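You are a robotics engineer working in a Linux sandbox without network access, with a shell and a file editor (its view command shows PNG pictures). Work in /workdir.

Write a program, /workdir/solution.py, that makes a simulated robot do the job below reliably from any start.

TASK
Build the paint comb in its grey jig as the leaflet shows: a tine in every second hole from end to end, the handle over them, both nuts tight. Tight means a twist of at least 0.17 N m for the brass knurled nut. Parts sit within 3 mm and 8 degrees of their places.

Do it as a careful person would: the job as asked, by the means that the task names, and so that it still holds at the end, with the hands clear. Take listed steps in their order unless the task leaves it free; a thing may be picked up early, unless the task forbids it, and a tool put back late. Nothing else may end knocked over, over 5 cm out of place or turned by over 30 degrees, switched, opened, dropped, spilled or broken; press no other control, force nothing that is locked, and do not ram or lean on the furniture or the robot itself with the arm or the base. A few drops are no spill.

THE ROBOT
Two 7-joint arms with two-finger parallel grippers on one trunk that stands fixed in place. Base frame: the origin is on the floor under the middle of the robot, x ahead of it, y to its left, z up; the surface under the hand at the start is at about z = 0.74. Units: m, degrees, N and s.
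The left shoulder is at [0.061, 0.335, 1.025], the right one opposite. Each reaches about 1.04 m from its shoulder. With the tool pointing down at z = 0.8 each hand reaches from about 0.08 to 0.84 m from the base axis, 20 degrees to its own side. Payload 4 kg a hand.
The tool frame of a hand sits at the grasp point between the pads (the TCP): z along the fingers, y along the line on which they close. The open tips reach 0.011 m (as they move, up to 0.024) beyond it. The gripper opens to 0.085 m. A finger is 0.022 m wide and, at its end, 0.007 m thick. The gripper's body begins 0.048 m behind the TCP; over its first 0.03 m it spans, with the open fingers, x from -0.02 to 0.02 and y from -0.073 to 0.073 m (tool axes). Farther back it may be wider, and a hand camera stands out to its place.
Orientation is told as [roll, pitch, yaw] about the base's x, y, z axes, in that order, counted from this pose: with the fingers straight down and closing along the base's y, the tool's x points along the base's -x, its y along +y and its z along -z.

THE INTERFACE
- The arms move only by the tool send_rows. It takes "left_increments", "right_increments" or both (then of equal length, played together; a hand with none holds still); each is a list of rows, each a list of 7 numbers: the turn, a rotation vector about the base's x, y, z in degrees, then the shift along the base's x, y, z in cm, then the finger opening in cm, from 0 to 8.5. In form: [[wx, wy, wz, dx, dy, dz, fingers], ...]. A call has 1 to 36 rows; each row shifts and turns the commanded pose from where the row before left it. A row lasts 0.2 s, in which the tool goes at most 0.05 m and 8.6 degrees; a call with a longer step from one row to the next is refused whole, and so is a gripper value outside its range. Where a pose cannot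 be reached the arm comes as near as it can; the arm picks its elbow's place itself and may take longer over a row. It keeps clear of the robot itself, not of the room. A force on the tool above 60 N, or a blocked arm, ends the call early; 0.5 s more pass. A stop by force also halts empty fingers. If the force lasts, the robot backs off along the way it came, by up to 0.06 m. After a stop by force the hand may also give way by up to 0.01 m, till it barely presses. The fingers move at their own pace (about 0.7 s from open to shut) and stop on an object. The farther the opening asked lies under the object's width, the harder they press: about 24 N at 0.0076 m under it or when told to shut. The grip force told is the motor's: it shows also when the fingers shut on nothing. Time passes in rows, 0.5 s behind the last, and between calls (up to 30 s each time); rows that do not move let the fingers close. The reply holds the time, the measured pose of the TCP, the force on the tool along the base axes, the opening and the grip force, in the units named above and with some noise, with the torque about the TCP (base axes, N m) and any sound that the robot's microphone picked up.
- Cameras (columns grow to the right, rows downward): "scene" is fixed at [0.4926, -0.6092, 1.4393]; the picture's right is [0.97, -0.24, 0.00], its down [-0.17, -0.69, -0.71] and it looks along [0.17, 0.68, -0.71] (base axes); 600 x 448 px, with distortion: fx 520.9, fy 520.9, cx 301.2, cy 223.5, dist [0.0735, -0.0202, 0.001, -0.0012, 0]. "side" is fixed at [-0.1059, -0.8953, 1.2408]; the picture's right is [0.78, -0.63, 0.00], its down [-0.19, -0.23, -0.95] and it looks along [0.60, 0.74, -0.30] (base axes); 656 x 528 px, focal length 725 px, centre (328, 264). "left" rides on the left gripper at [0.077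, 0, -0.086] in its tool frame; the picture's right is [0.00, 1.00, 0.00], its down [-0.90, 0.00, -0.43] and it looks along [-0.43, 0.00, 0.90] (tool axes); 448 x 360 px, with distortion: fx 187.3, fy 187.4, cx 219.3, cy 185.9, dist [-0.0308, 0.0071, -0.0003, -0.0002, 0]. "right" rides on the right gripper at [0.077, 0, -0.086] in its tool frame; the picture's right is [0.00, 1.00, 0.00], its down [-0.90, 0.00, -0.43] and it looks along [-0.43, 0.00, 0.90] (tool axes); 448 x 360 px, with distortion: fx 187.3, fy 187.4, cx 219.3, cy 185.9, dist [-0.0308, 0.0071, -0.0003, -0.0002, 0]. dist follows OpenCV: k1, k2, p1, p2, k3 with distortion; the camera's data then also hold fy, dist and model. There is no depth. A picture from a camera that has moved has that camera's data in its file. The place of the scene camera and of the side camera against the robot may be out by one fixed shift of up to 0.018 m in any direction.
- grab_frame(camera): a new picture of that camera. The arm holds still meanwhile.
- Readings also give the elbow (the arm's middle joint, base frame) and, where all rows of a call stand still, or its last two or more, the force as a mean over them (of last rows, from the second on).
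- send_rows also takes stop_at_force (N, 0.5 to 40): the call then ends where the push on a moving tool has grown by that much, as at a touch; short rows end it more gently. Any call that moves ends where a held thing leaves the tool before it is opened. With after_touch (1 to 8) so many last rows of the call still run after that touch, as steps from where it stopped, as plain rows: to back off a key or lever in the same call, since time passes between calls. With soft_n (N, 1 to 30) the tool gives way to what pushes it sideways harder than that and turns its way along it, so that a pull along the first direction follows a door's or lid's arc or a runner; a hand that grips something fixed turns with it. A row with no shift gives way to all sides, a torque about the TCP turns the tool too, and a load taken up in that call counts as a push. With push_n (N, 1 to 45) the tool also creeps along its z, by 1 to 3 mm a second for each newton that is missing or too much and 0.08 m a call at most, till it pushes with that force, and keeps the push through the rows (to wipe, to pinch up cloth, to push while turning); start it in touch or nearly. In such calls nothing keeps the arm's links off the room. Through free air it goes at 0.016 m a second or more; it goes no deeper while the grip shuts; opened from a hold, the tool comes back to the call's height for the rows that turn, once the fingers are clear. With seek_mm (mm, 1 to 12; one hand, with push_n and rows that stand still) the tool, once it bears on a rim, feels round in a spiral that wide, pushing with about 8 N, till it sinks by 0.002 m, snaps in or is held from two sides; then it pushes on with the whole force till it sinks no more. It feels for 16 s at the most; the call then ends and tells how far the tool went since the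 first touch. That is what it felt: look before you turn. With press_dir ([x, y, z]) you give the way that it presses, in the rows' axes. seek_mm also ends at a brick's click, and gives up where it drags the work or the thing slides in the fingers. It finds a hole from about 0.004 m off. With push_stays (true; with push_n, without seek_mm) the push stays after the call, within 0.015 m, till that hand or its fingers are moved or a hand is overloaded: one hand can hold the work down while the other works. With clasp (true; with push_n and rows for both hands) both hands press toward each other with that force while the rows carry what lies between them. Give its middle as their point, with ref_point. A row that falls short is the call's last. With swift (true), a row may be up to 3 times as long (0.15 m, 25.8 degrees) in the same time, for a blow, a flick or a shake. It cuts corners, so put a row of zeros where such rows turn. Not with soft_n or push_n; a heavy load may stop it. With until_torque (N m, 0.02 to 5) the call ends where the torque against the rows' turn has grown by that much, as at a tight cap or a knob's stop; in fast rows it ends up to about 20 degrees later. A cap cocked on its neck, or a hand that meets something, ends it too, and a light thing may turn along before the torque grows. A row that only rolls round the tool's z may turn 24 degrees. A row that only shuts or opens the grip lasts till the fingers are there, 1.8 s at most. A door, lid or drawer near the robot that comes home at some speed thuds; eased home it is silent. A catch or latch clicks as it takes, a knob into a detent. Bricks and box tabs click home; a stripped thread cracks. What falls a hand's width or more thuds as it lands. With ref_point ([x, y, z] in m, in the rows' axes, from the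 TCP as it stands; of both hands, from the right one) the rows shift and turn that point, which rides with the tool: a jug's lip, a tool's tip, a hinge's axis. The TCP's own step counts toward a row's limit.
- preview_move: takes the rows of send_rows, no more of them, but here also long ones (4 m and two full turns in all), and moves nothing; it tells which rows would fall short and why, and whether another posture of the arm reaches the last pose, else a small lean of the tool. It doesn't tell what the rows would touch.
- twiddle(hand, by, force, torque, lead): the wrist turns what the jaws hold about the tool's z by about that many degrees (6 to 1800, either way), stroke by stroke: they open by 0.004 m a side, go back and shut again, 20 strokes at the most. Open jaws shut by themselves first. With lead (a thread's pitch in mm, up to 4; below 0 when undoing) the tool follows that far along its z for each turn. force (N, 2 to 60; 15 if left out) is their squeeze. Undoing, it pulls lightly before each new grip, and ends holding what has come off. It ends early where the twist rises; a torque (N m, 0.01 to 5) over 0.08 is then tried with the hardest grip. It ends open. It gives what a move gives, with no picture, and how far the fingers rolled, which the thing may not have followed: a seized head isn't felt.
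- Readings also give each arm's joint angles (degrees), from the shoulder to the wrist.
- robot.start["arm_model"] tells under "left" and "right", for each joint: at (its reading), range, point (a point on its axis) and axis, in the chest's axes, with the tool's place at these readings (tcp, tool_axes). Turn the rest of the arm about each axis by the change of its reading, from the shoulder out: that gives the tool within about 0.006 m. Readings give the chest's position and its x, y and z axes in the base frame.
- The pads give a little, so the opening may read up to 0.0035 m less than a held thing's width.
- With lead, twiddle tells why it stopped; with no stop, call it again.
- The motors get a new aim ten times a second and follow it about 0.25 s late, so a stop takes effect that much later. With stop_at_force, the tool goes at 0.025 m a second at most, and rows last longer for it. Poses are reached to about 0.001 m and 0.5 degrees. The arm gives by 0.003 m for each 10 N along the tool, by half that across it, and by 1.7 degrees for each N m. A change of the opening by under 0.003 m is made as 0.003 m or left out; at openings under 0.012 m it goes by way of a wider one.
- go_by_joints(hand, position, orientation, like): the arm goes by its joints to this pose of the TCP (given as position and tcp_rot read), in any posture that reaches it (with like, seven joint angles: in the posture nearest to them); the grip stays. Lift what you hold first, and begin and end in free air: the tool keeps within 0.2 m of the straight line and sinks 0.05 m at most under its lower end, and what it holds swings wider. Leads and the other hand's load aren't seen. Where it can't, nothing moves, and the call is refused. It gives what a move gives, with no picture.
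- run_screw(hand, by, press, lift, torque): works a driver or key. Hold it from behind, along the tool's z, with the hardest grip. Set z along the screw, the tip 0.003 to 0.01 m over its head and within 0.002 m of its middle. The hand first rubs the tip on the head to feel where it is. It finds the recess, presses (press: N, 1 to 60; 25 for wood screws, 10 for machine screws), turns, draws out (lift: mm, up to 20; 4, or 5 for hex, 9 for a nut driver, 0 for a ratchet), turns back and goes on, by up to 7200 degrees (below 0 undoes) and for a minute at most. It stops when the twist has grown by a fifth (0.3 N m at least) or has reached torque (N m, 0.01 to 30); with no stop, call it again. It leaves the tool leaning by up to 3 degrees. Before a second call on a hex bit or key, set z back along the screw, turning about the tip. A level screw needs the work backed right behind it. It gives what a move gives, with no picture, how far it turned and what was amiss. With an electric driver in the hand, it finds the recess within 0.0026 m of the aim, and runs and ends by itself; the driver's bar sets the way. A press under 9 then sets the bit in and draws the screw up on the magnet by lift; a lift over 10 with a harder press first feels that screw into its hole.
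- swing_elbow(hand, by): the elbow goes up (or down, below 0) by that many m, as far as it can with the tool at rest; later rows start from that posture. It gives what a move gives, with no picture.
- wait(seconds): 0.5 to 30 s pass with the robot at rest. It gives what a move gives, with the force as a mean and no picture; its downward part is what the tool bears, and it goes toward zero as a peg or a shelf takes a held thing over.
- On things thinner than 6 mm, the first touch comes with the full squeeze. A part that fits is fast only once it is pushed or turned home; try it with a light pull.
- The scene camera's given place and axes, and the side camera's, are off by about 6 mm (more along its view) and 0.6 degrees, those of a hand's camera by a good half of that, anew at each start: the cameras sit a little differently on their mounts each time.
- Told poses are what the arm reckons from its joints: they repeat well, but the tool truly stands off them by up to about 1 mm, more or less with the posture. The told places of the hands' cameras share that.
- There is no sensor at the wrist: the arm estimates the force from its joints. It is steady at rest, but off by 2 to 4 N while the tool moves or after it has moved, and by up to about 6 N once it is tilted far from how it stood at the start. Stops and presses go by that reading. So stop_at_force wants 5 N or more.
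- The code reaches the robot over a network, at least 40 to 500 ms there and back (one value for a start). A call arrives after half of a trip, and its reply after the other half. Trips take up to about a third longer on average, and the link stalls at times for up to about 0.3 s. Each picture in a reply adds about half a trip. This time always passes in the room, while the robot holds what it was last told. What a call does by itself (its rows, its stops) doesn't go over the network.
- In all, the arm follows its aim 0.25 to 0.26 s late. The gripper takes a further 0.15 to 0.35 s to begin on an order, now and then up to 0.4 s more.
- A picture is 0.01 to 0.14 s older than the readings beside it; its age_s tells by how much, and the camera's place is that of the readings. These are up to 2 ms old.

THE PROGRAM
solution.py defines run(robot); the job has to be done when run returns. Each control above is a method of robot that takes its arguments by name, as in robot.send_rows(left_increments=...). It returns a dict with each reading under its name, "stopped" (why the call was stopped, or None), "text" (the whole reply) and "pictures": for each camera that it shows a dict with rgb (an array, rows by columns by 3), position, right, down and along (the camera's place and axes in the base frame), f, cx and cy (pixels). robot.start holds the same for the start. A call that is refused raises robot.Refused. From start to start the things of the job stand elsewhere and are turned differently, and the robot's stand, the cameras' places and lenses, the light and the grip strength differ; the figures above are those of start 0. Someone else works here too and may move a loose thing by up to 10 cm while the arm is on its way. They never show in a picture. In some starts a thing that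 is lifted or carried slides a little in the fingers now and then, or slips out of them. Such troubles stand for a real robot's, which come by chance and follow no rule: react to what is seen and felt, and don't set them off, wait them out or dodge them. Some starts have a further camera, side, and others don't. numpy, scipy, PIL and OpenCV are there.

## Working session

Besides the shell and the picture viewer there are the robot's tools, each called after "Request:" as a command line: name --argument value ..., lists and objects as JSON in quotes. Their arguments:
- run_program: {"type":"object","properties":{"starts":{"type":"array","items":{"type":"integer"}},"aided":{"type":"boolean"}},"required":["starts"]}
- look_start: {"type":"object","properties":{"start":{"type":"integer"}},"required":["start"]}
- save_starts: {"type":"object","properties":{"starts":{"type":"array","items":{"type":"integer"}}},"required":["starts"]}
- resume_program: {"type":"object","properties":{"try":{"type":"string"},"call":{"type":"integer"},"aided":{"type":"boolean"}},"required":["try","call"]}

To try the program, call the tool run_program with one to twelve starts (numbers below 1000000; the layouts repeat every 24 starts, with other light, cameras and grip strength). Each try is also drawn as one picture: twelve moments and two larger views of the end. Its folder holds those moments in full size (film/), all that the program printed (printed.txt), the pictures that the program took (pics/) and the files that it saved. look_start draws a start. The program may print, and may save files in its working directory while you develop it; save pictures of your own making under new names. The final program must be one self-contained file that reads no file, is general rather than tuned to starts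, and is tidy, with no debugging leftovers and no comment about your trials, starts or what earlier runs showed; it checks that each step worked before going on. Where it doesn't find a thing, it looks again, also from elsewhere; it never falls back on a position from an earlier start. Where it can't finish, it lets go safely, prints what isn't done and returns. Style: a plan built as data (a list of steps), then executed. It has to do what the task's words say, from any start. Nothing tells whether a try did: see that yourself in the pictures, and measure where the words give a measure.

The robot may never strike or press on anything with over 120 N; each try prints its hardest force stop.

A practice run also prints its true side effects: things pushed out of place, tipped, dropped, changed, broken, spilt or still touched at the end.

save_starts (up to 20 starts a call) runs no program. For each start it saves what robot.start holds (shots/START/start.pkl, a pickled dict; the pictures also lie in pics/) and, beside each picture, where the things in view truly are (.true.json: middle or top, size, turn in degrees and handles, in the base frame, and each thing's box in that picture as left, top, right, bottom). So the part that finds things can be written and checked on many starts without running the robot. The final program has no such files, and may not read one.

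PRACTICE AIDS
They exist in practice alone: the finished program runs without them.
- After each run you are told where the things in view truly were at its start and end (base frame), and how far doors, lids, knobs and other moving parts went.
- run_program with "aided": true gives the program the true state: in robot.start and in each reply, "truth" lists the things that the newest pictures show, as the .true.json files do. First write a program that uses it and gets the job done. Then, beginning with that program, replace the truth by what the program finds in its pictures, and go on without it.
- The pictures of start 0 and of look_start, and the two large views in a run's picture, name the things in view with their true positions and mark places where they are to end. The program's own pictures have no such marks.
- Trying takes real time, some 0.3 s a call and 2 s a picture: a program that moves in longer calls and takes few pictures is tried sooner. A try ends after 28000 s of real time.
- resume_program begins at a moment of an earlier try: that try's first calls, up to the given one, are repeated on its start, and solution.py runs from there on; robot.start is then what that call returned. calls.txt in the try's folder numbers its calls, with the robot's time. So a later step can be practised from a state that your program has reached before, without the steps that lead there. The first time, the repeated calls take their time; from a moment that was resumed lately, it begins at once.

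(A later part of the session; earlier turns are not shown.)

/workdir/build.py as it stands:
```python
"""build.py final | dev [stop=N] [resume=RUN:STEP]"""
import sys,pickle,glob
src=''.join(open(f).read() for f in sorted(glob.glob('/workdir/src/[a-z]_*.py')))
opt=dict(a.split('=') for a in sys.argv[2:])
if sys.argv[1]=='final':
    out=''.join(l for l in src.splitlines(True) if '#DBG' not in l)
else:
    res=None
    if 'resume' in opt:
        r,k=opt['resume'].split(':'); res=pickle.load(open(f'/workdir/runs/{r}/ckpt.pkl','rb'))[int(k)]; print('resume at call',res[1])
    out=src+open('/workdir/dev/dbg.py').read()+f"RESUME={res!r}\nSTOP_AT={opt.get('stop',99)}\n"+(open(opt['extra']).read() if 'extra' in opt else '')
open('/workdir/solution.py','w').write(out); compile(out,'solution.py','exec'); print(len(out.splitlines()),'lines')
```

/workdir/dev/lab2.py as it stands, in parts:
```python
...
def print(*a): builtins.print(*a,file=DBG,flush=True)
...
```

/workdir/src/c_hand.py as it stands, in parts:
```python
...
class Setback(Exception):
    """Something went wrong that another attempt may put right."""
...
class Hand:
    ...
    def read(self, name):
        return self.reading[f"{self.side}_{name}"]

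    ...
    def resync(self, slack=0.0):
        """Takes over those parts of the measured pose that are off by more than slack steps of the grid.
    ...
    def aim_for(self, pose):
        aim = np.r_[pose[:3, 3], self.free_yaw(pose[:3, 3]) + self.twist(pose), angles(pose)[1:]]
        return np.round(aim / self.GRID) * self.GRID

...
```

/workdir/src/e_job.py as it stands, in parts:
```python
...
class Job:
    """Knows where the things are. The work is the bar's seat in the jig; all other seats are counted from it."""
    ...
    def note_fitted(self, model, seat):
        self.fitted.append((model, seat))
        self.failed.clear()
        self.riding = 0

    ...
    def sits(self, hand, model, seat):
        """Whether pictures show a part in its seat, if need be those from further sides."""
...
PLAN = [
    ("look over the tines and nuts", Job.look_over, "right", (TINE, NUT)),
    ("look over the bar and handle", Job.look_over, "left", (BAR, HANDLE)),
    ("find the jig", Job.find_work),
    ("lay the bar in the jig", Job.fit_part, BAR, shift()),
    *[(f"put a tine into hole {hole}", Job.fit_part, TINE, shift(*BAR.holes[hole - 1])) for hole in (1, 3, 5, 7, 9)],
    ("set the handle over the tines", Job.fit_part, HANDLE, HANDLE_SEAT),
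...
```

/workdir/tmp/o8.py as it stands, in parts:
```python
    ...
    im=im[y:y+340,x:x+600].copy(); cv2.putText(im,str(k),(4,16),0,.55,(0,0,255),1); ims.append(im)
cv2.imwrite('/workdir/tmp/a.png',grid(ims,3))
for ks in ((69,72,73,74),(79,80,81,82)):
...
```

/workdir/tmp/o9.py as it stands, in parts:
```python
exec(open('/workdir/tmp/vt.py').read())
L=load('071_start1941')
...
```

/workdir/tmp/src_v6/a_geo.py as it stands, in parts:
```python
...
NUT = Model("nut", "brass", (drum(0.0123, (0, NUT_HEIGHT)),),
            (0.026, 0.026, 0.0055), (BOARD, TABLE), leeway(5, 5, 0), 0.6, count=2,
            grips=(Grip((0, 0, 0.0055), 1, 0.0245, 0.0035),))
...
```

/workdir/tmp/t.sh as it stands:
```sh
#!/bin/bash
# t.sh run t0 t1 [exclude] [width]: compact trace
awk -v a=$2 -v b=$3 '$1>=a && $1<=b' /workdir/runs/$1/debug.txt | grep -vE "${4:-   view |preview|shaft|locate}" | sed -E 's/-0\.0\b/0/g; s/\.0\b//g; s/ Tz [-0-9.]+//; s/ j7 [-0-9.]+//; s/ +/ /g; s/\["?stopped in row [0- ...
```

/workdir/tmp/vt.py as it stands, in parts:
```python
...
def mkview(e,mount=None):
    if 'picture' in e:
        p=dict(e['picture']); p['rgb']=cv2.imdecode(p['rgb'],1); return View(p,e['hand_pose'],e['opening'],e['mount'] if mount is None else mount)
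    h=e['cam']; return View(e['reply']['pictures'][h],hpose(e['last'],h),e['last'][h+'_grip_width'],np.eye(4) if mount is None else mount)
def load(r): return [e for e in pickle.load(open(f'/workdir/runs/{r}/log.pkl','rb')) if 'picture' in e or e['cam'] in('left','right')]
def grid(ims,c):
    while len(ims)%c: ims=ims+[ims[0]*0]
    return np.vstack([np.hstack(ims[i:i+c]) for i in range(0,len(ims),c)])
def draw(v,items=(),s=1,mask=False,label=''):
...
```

```bash
cd /workdir && cat > dev/stucklab.py <<'E'

# ---- lab: go on right after the first nut was let go
_fit_part=Job.fit_part
_first=[True]
def _after_release(job,model,seat):
    if not _first[0]: return _fit_part(job,model,seat)
    _first[0]=False
    r=job.robot.wait(seconds=0.5)
    for h in job.hands.values(): h.reading=r; h.resync(); h.aim=h.aim_for(h.pose); h.resync()
    job.hand=job.hands['left']; job.hand.opening=0.0325
    job.loose[NUT]=[p for p in job.loose[NUT] if p[1,3]<-0.2]
    job.lost[model]=job.work@seat
    if not job.sits(job.hand,model,seat): raise Setback('not seen in its seat')
    del job.lost[model]; job.note_fitted(model,seat)
PLAN[10]=(PLAN[10][0],_after_release,*PLAN[10][2:])
E
python build.py dev resume=071_start1934:10 stop=12 extra=dev/stucklab.py
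```

```text
resume at call 173
2064 lines
```

Request:
resume_program --try "071_start1934" --call 249

```text
start 1934: the program ran to its end; ended at 624 s after 105 calls; force stops 0; side effects: none; picture: runs/072_start1934/film.png
truly, at the start (base frame, m): grey comb jig middle [0.678, 0.15, 0.77], turned -90.0 degrees; drilled comb bar middle [0.679, 0.423, 0.772], turned 2.0 degrees; green-headed tine middle [0.572, -0.117, 0.78], turned -95.0 degrees; green-headed tine middle [0.622, -0.121, 0.78], turned -95.0 degrees; green-headed tine middle [0.672, -0.125, 0.78], turned -95.0 degrees; green-headed tine middle [0.721, -0.129, 0.78], turned -95.0 degrees; green-headed tine middle [0.771, -0.133, 0.78], turned -95.0 degrees; teal comb handle middle [0.617, 0.575, 0.768], turned -143.0 degrees; brass knurled nut middle [0.616, -0.025, 0.745], turned -24.0 degrees; brass knurled nut middle [0.714, -0.219, 0.754], turned -95.0 degrees; comb tine board middle [0.668, -0.17, 0.769], turned -95.0 degrees
truly, at the end (base frame, m): grey comb jig middle [0.678, 0.15, 0.77], turned -90.0 degrees; drilled comb bar middle [0.678, 0.149, 0.815], turned -90.0 degrees; green-headed tine middle [0.678, 0.114, 0.789], turned -48.0 degrees; green-headed tine middle [0.678, 0.184, 0.789], turned -20.0 degrees; green-headed tine middle [0.678, 0.219, 0.789], turned -133.0 degrees; green-headed tine middle [0.678, 0.149, 0.789], turned -45.0 degrees; green-headed tine middle [0.678, 0.079, 0.789], turned -15.0 degrees; teal comb handle middle [0.679, 0.148, 0.83], turned 90.0 degrees; brass knurled nut middle [0.678, 0.243, 0.832], turned -75.0 degrees; brass knurled nut middle [0.714, -0.219, 0.754], turned -95.0 degrees; comb bar board middle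 [0.639, 0.456, 0.744], turned -94.0 degrees
set the first nut on its stud: the handle sticks on its studs
The comb is built.
```

```bash
cd /workdir && bash tmp/t.sh 072_start1934 400 475 "   view |preview|shaft" 150 | cut -c1-150; grep -E "rolled|sits" runs/072_start1934/debug.txt | sed -E 's/e\[.*j7//' | cut -c1-170
```

```text
 409 #175 l 3 (678.6 244.6 900|165.7 0 0) e[0.6 0.6 0 0.2 0 0] F [0 -0 0] w 0.0325 0 
 409 #176 work (682.1 151 792|-89.6 0 0) 0.39 0 (-1.3 3.9 0|0.1 0 0)
 413.3 #177 l 17 (642 114.6 940.4|43.8 0.2 -0.3) e[0 -0.4 0.4 0.3 0.2 -0.3] F [-0 -0 0] w 0.0848 0.1 
 417.4 #179 l 17 (714 139.1 940.4|163.8 -0.2 -0.1) e[0 0.1 0.4 0.3 -0.2 -0.1] F [-0 -1 1] w 0.0848 0 
 421.5 #181 l 17 (668.1 197.2 940.4|-76.2 0 0.1) e[1.1 -0.8 0.4 0.3 0 0.1] F [0 -0 -0] w 0.0848 0 
 421.5 #182 handle (-0.2 1.1 10.6|0 5.1 -1.2) 0.86
 421.5 #182 SETBACK set the first nut on its stud the handle sticks on its studs 
 425.9 #183 l 17 (681.2 132.4 911.1|164.7 0.1 -0.3) e[-0.8 0.4 0.1 -0.3 0.1 -0.3] F [0, -0.82, 0.42] w 0 34.9 
 430.3 #184 l 19 (681.3 132.8 877.4|164.8 0 -0.3) e[-0.7 0.8 3.4 -0.2 0 -0.3] F [-1.2, 0, 4.9] w 0 35.1 10 
 431.5 #185 l 3 (680.8 133 909.7|164.7 0 -0.3) e[-1.2 1 1.7 -0.3 0 -0.3] F [0, -1.1, 0.1] w 0 34.6 
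 436.1 #186 l 20 (631.6 304.6 891.3|-53.8 0.3 0.1) e[-1.4 0.6 1.3 -0.3 0.3 0.1] F [-0 -0 0] w 0.0852 0.2 
 439.4 #188 l 13 (736.5 288.4 890.5|-143.7 0.1 -0.4) e[-1.5 0.4 0.5 -0.2 0.1 -0.4] F [-1 -1 0] w 0.0852 0 
 442.7 #190 l 13 (721.2 183.6 891.1|126.5 -0.1 -0.3) e[-1.8 0.6 1.1 0 -0.1 -0.3] F [-0 -1 0] w 0.0852 0.1 
 446 #192 l 13 (616.2 200.4 890.8|36.5 0.1 -0.3) e[-1.8 1.4 0.8 0 0.1 -0.3] F [-0 -0 0] w 0.0852 0 
 446 #193 locate nut [((678.4 244.3 833.1|0 0 0), (1.01)), ((885.7 289.4 799.8|-88.7 68.6 3.5), (0.37)), ((889.5 296.2 800.9|44.2 55.4 2.8), (0.3)), (
 446 #193 stock nut [(678.4 244.3 833.1|0 0 0), (714.3 -219.1 749|0 0 0)] 
 446 #193 STEP 11 tighten the first nut
 446 #193 screw left 0 280
 455.5 #194 l 36 (676 246.6 903.7|-48.6 0.1 -0.3) e[-2 2.6 0.7 -0.1 0.1 -0.3] F [0 -1 -0] w 0.0384 0.1 
 455.5 #195 work (679 148.9 792|-89.9 0 0) 0.79 0.6 (0.8 0.8 0|-0.2 0 0)
 458.9 #196 l 13 (678.8 241.9 854.1|-48.7 0.1 -0.3) e[-0.2 -1.1 1.1 -0.2 0.1 -0.3] F [-0 -0 1] w 0.0384 0.1 6 
 458.9 #197 nut 0 (-0.9 0.8 6|0 0 0) 1
 460.2 #198 l 3 (677.5 242.6 854.5|-48.7 0.1 -0.3) e[-0.5 -0.4 1.5 -0.2 0.1 -0.3] F [-0 -0 0] w 0.0384 0.1 
 461.4 #199 l 3 (677.6 242.7 852.4|-48.6 0.1 -0.3) e[-0.4 -0.3 -0.6 -0.1 0.1 -0.3] F [-0 -0 0] w 0.0384 0.1 
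 462.8 #200 l 1 (677.8 242.9 852.7|-48.6 0.1 -0.3) e[-0.2 -0.1 -0.3 -0.1 0.1 -0.3] F [-0 -0 0] w 0.0245 38.4 
 467.7 #201 l 14 (678.3 243.4 851.7|31.3 0.2 -0.1) e[0.3 0.4 -0.3 -0.2 0.2 -0.1] F [0 2 1] w 0.0245 37.4 
 473 #202 l 15 (677.7 242.9 852.4|-48.3 0 0.1) e[-0.3 -0.1 -0.6 0.2 0 0.1] F [-1 -0 0] w 0.034 0.2 
 473 #203 nut 280 (-1.3 -0.7 5.2|0 0 0) 0.96
 474.1 #204 l 2 (677.5 242.6 852.8|-48.6 0 0) e[-0.5 -0.4 -0.2 -0.1 0 0] F [-1 -0 0] w 0.034 0.1 
 604.9 #265    l 0 (677.4 243.9 853.2|179.7 -0.3 -0.2)  -36.8   [fingers rolled: 2.0, strokes: 2, stopped: the twist at the wrist rose to the torque asked for]
 620.8 #277 sits nut (-0.8 -0.8 0.3|0.0 0.0 0.0) 0.93
```

```bash
cd /workdir && cp -r src tmp/src_v7 && grep -E "STEP|SETBACK|sunk|mount|sits " runs/071_start1940/debug.txt | grep -v "amount\|stopped in" | sed -E 's/ #[0-9]+//; s/-0\.0\b/0/g; s/\.0\b//g' | cut -c1-100 | awk '{printf "%s |", $0} END{print ""}' | sed -E 's/ +/ /g; s/put a tine into//g' | cut -c1-3000
```

```text
 0 STEP 0 look over the tines and nuts | 20.9 mount right (-2.7 0.1 -1.8|0.6 -0.2 -0.1) 0.14 20 tine (571.7 -85.6 799|0 0 0) | 20.9 STEP 1 look over the bar and handle | 48.5 mount left (1.8 1 4.4|0.1 0.1 -0.1) 0.12 4 bar (684 404.4 749|21.5 0 0) | 48.5 STEP 2 find the jig | 65.4 STEP 3 lay the bar in the jig | 101.6 sunk bar -0.1 | 122.1 sits bar (0.3 1.3 -0.2|0 -0.3 0) 0.87 | 122.1 STEP 4  hole 1 | 150.2 sunk tine 35.7 | 157.5 sunk tine 35.6 | 168.2 sunk tine 35.9 | 177 sunk tine 36 | 185.8 sunk tine 35.8 | 192.9 sunk tine 36 | 200.1 sunk tine 35.9 | 207.4 sunk tine 35.9 | 214.6 sunk tine 36 | 219.5 sunk tine 35.8 | 226.8 sunk tine 36 | 234.2 sunk tine 35.8 | 241.3 sunk tine 35.9 | 248.6 sunk tine 36 | 259 sunk tine 35.8 | 266.2 sunk tine 36.1 | 273.6 sunk tine 36 | 280.9 sunk tine 35.8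 | 288.1 sunk tine 36 | 295.2 sunk tine 35.7 | 302.3 sunk tine 35.6 | 309.4 sunk tine 36.1 | 319.1 sunk tine 35.4 | 324.1 sunk tine 35.9 | 331.3 sunk tine 35.5 | 338.6 sunk tine 35.6 | 346.2 sunk tine 35 | 354.5 sunk tine 35.2 | 361.5 sunk tine 35 | 369.9 sunk tine 35.1 | 378.4 sunk tine 34.4 | 385.2 sunk tine 33.8 | 390.6 sunk tine 34 | 431.3 SETBACK  hole 1 the tine did not go into its seat | 507.1 sunk tine -1.7 | 521.2 sits tine (0.2 0.6 0|0 0 0) 1 | 521.2 STEP 5  hole 3 | 546.7 sunk tine -0.6 | 552.5 sits tine (0.3 0.8 0|0 0 0) 1 | 552.5 STEP 6  hole 5 | 581.2 sunk tine 0.3 | 587 sits tine (-0.1 0.9 0|0 0 0) 1 | 587 STEP 7  hole 7 | 619.9 sunk tine -0.7 | 626.5 sits tine (-0.2 0.2 0|0 0 0) 1 | 626.5 STEP 8  hole 9 | 657.7 sunk tine 36.1 | 666.8 sunk tine 35.7 | 673.5 sunk tine 35.7 | 678.6 sunk tine 35.8 | 686.1 sunk tine 36.2 | 696.7 sunk tine 35.7 | 703.6 sunk tine 35.6 | 710.3 sunk tine 36.1 | 717.5 sunk tine 35.8 | 726.2 sunk tine 35.3 | 733.4 sunk tine 36 | 745.3 sunk tine 35.5 | 755.9 sunk tine 35.4 | 762.5 sunk tine 35.3 | 767.4 sunk tine 35.6 | 774.7 sunk tine 35.5 | 781.8 sunk tine 34.7 | 790 sunk tine 35 | 795 sunk tine 35.1 | 799.9 sunk tine 34.7 | 805 sunk tine 34.9 | 810 sunk tine 34.4 | 820.4 sunk tine -0.1 | 826.3 sits tine (0 0 0|0 0 0) 0 | 826.3 SETBACK  hole 9 the tine is not seen in its seat | 880.4 SETBACK  hole 9 the tine was laid down for a better grip | 941.4 sunk tine 34.2 | 948.6 sunk tine 35.9 | 956.4 sunk tine -0.1 | 962.4 sits tine (0.1 0.1 0|0 0 0) 1 | 962.4 STEP 9 set the handle over the tines |1000.8 sunk handle 31.3 |1009.5 sunk handle 31.2 |1020.9 sunk handle 0.1 |1041.5 sits handle (-0.8 0.5 0|0.2 0 0) 0.89 |1041.5 STEP 10 set the first nut on its stud |1069.7 sunk nut 0 |1088 sits nut (1.1 0.5 -0.4|0 0 0) 0.78 |1088 STEP 11 tighten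 the first nut |1270.2 sits nut (1.1 0.6 0.1|0 0 0) 0.78 |1270.2 STEP 12 set the second nut on its stud |1290.4 SETBACK set the second nut on its stud the fingers did not shut on the nut |1340.9 sunk nut 0.3 |1359.4 sits nut (0.2 0.6 0.3|0 0 0) 0.91 |1359.4 STEP 13 tighten the second nut |1550.2 sits nut (1.1 -0.2 -0.2|0 0 0) 0.68 |
```

```bash
cd /workdir && bash tmp/t.sh 071_start1940 123 158 "preview|shaft" 140; echo ...; bash tmp/t.sh 071_start1940 627 658 "preview|shaft|   view" 140 | grep -v " [lr] [0-9]* ("; grep -n "^FITTINGS" -B16 -A8 src/d_plan.py | cut -c1-130
```

```text
 126.3 #55 l 11 (661.7 -74.5 870.7|150.2 -9.9 0.1) e[0.7 0.5 -0.3 0.2 0.1 0.1] F [-0 -1 0] w 0.0271 0.1 
 126.3 #56 view 19
 126.3 #56 sighted tine (671.1 -81.8 799|150 0 0) 1 off (-0.5 0.8 -0.1|0 0 0)
 128.7 #57 l 3 (662.6 -76.8 861.2|150.1 -9.9 0.1) e[0.6 0.2 0.2 0.1 0.1 0.1] F [-0 -0 0] w 0.0271 0.1 
 131.5 #58 l 9 (669.5 -78.7 826.3|150.2 -9.9 0) e[1.5 1.3 -0.7 0.2 0.1 0] F [-0 -0 1] w 0.0271 0 6 
 131.5 #59 view 20
 131.5 #59 sighted tine (670.8 -82.3 799|150 0 0) 0.94 off (0 0.6 0|0 0 0)
 133.8 #60 l 3 (668.5 -79.1 827.1|150.1 -9.9 0.1) e[1.5 0.9 0.1 0.1 0.1 0.1] F [0.55, 0.05, 0] w 0.0271 0 
 135.4 #61 l 3 (667.2 -80.1 826.6|150.1 -9.9 0) e[0.2 -0.1 -0.4 0.1 0.1 0] F [0 0 0] w 0.0271 0.1 
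 137 #62 l 1 (667.2 -80.1 826.7|150.1 -9.9 0) e[0.2 -0.1 -0.3 0.1 0.1 0] F [0 1 1] w 0.0132 21 
 139 #63 l 5 (667.2 -80 882.8|150.2 -9.9 0) e[0.2 0 -0.2 0.2 0.1 0] F [1 -0 0] w 0.0132 20.9 
 143.5 #64 l 18 (674.8 268.1 897.6|-104.9 -10 0.1) e[-0.2 0.1 -0.4 0.1 0 0.1] F [0 -0 0] w 0.0127 21 
 143.5 #65 view 21
 143.5 #65 held tine (0 1.5 1.9|0 0 0) 0.81 abs (0.3 1.5 -26.2|0 9.9 0)
 143.5 #65 work (678.2 200.2 792|-90.1 0 0) 0.76 0.66 (1.6 1.4 0|-0.3 0 0)
 145.9 #66 l 3 (675.7 266.2 891|-104.9 -10 0) e[-0.3 0.2 0 0.1 0 0] F [1 -0 1] w 0.0127 21.2 
 145.9 #66 aim tine 0 off (0.2 0 43.3|0.2 -0.1 0)
 148.7 #67 l 8 (675.7 266.4 883.4|-104.9 -10 0.1) e[-0.3 0.4 4.4 0.1 0 0.1] F [0 -0 1] w 0.0132 21.4 6 STOP
 150.2 #68 l 3 (676 266.4 883.4|-104.9 -10.1 0.1) e[0 0.4 4.4 0.1 -0.1 0.1] F [-1, -0.4, 7.5] w 0.0132 21.3 6 
 150.2 #68 sunk tine 35.7
 151.4 #69 l 1 (676.1 266.4 883.4|-104.9 -10.1 0.1) e[0.1 0.4 0.4 0.1 -0.1 0.1] F [0 -0 2] w 0.0132 21.3 
 153.1 #70 l 3 (675.9 267.9 887.5|-104.9 -10 0) e[-0.1 -0.1 0.5 0.1 0 0] F [1 -0 1] w 0.0132 20.9 
 153.1 #70 aim tine 1 off (-1.5 -0.3 40.1|0.2 -0.1 0)
 155.4 #71 l 6 (676.2 268.1 883.1|-104.9 -10 0) e[0.2 0.1 5.1 0.1 0 0] F [0 0 1] w 0.0132 21.5 6 STOP
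 157.5 #72 l 4 (676.7 268.2 883|-104.9 -10 0) e[0.7 0.2 5 0.1 0 0] F [1 -0 0] w 0.0132 21.5 6 STOP
 157.5 #72 sunk tine 35.6
...
 637.5 #325 sighted tine (570.8 -87 799|150 0 0) 1 off (0 1.6 0|0 0 0)
 642.6 #328 sighted tine (571.3 -87.7 799|150 0 0) 0.89 off (-0.9 0.4 0|0 0 0)
 650.3 #332 held tine (0 0.3 -0.2|0 0 0) 0.62 abs (-1 0.3 -27|0 0.1 0)
 650.3 #332 work (677.2 202.1 792|-90 0 0) 0.75 0.83 (-2.1 -0.4 0|0.2 0 0)
 652.7 #333 aim tine 0 off (0.3 -0.2 44|0.4 0.2 -0.3)
 657.7 #335 sunk tine 36.1
8-
9-def probes(step_x, step_y, count):
10-    """Offsets on a grid, the nearest first; those along x count as nearer."""
11-    grid = sorted(product(range(-5, 6), range(-3, 4)), key=lambda k: k[0] ** 2 + 3 * k[1] ** 2)
12-    return [shift(i * step_x, j * step_y) for i, j in grid[:count]]
13-
14-
15-@dataclass(frozen=True)
16-class Fitting:
17-    """How a part goes into its seat."""
18-    entry: float              # how far it is lowered past the rim
19-    fall: float               # how far it falls from there when it is let go
20-    slack: float              # by how much the lowering may stop short
21-    spots: list               # where it is tried, counted from the seat
22-
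23-
24:FITTINGS = {BAR: Fitting(POCKET_DEPTH, 0, 0.0035, probes(0.002, 0.0013, 15)),
25-            TINE: Fitting(SHAFT - 0.012, 0.012, 0.024, probes(0.0014, 0.0013, 33)),
26-            HANDLE: Fitting(STUD_HEIGHT, 0, 0.005, probes(0.002, 0.0013, 15)),
27-            NUT: Fitting(0.0035, 0.0025, 0.002, probes(0.0015, 0.0015, 24))}
28-
29-
30-@dataclass
31-class Hold:
32-    """A way to take a thing."""
```

```bash
cd /workdir && cat > tmp/o10.py <<'E'
exec(open('/workdir/tmp/vt.py').read())
L=load('071_start1940'); ims=[]
ks=[k for k,e in enumerate(L) if any(abs(e['t']-t)<0.3 for t in (143.5,650.3))]+[k for k,e in enumerate(L) if 200<e['t']<320 or 720<e['t']<815][:4]
for k in ks:
    e=L[k]; v=mkview(e); im=draw(v,[it for it in e['items'] if it[0]!='jig'],4)
    im=im[560:1100,640:1140].copy(); cv2.putText(im,'%d t%d'%(k,e['t']),(4,16),0,.55,(0,0,255),1); ims.append(im)
cv2.imwrite('/workdir/tmp/a.png',grid(ims,3))
E
python tmp/o10.py; grep -E "held tine| work " runs/071_start1940/debug.txt | awk '$1>140 && $1<960' | sed -E 's/ #[0-9]+//; s/-0\.0\b/0/g; s/\.0\b//g' | grep held | cut -c1-80; grep -n "def examine" -A22 src/c_hand.py | tail -17
```

```text
 143.5 held tine (0 1.5 1.9|0 0 0) 0.81 abs (0.3 1.5 -26.2|0 9.9 0)
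 229.6 held tine (0 0.5 0.6|0 0 0) 0.81 abs (0.2 2 -26.1|0 9.9 0)
 312.3 held tine (0 0.7 -0.5|0 0 0) 0.58 abs (0.2 2.7 -26|0 9.9 0)
 485.7 held tine (0 0.2 -0.6|0 0 0) 0.47 abs (4.7 0.2 -26.2|0 -34.3 0)
 490.8 held tine (0.9 0.2 -1.3|0 0 0) 0.38 abs (5 0.2 -27.3|0 -34.3 0)
 496.4 held tine (0 0.1 -0.5|0 0 0) 0.62 abs (4.8 0.1 -26.1|0 -34.3 0)
 539.2 held tine (0 1.8 -0.5|0 0 0) 1 abs (4.9 1.8 -28.2|0 15 0)
 573.7 held tine (0 0.5 1|0 0 0) 0.27 abs (0.1 0.5 -27|0 5.1 0)
 612 held tine (0 -0.4 -0.8|0 0 0) 0.94 abs (7.2 -0.4 -28.7|0 20.3 0)
 650.3 held tine (0 0.3 -0.2|0 0 0) 0.62 abs (-1 0.3 -27|0 0.1 0)
 736.3 held tine (0 -0.5 -1.9|0 0 0) 0.58 abs (-1 -0.5 -26.7|0 0.1 0)
 813.1 held tine (0 0.4 -12.9|0 0 0) 0.36 abs (-1.1 0.4 -27.8|0 0.1 0)
 925.1 held tine (0 1 1.1|0 0 0) 1 abs (-5.2 1 -25.8|0 49.6 0)
 930.6 held tine (0.1 0.6 0|0 0 0) 1 abs (-4.3 1.6 -26.5|0 49.6 0)
 936.5 held tine (0 -0.5 1.1|0 0 0) 1 abs (-5.1 1.1 -25.8|0 49.6 0)
64-            pose, score = recheck(view, self.load, before, freedom)
65-            trace("held", self.load.name, brief(inverse(before) @ pose), round(score, 2), "abs", brief(inverse(self.pose) @ pose)) #DBG
66-            view.items.append((self.load, pose, "%.2f" % score)) #DBG
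67-            seen = inverse(self.pose) @ pose
68-            if score > 0.35 and (pose[2, 3] < before[2, 3] - 0.002 or not self.load.is_round):
69-                self.held = seen
70-            elif score > 0.7:
71-                self.held = shift(y=(seen - self.held)[1, 3]) @ self.held
72-            view.hide(self.load.placed(self.pose @ self.held))
73-        return view
74-
75-    # What the arm can do
76-
77-    def free_yaw(self, position):
78-        """The yaw at which the wrist has as much room to roll one way as the other."""
79-        return bearing(position[:2] - self.shoulder[:2]) + 180 * self.winding
80-
```

View /workdir/tmp/a.png

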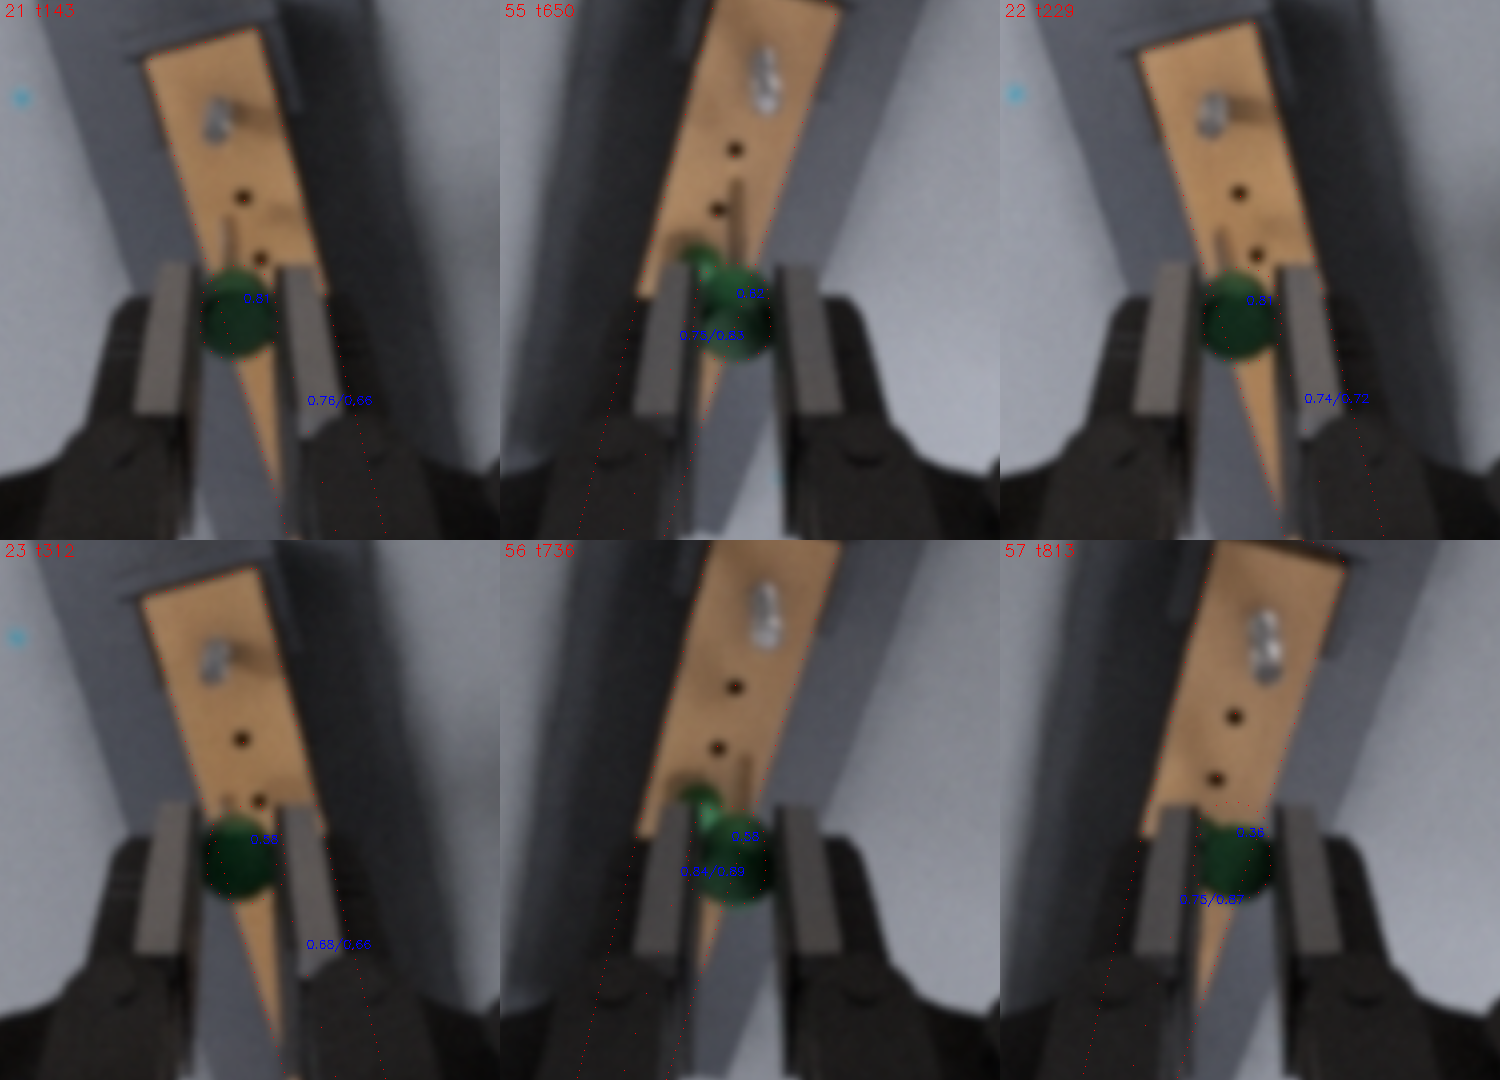

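```bash
cd /workdir && python build.py final && awk 'length>120' solution.py | wc -l; grep -nE "trace|brief|DBG|open\(|pickle|truth|time\.sleep" solution.py; python - <<'E'
import ast,re,collections
s=open('/workdir/solution.py').read(); t=ast.parse(s)
words=collections.Counter(re.findall(r'[A-Za-z_]\w*',s))
names=set()
for n in ast.walk(t):
    if isinstance(n,(ast.FunctionDef,ast.ClassDef)): names.add(n.name)
    elif isinstance(n,ast.Name) and isinstance(n.ctx,ast.Store): names.add(n.id)
    elif isinstance(n,ast.Attribute) and isinstance(n.ctx,ast.Store): names.add(n.attr)
    elif isinstance(n,ast.alias): names.add(n.asname or n.name)
print('unused:',[n for n in names if words[n]<2])
E
python -m pyflakes solution.py 2>&1 | head; sed -n 1,32p solution.py; cp solution.py tmp/final_v5.py
```

```text
1958 lines
0
unused: []
python3.13: No module named pyflakes
"""Builds the paint comb in its jig: the bar, five tines, the handle and two nuts.

Poses are 4 x 4 matrices in the base frame, lengths are in metres and angles in degrees.
The frame of a hand sits at the TCP, with z towards the wrist, y along the line on which
the fingers close and x away from the camera. The frame of a thing sits under its middle,
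with x along its length; that of a tine sits under its head.
"""
import copy
from contextlib import suppress
from dataclasses import dataclass, replace
from functools import lru_cache
from itertools import product
from math import acos, asin, atan2, cos, degrees, hypot, radians, sin, tan

import cv2
import numpy as np
from scipy import fft, ndimage
from scipy.spatial import ConvexHull, cKDTree
from scipy.spatial.transform import Rotation


# ------------------------------------------------------------------ geometry

def frame(position=(0, 0, 0), yaw=0.0, lean=0.0, roll=0.0):
    """A pose; with a positive lean a hand's fingers point forwards, along its x."""
    (cy, sy), (cl, sl), (cr, sr) = ((cos(radians(angle)), sin(radians(angle))) for angle in (yaw, lean, roll))
    return np.array([[cy * cl, -cy * sl * sr - sy * cr, sy * sr - cy * sl * cr, position[0]],
                     [sy * cl, cy * cr - sy * sl * sr, -sy * sl * cr - cy * sr, position[1]],
                     [sl, cl * sr, cl * cr, position[2]],
                     [0, 0, 0, 1.0]])
```

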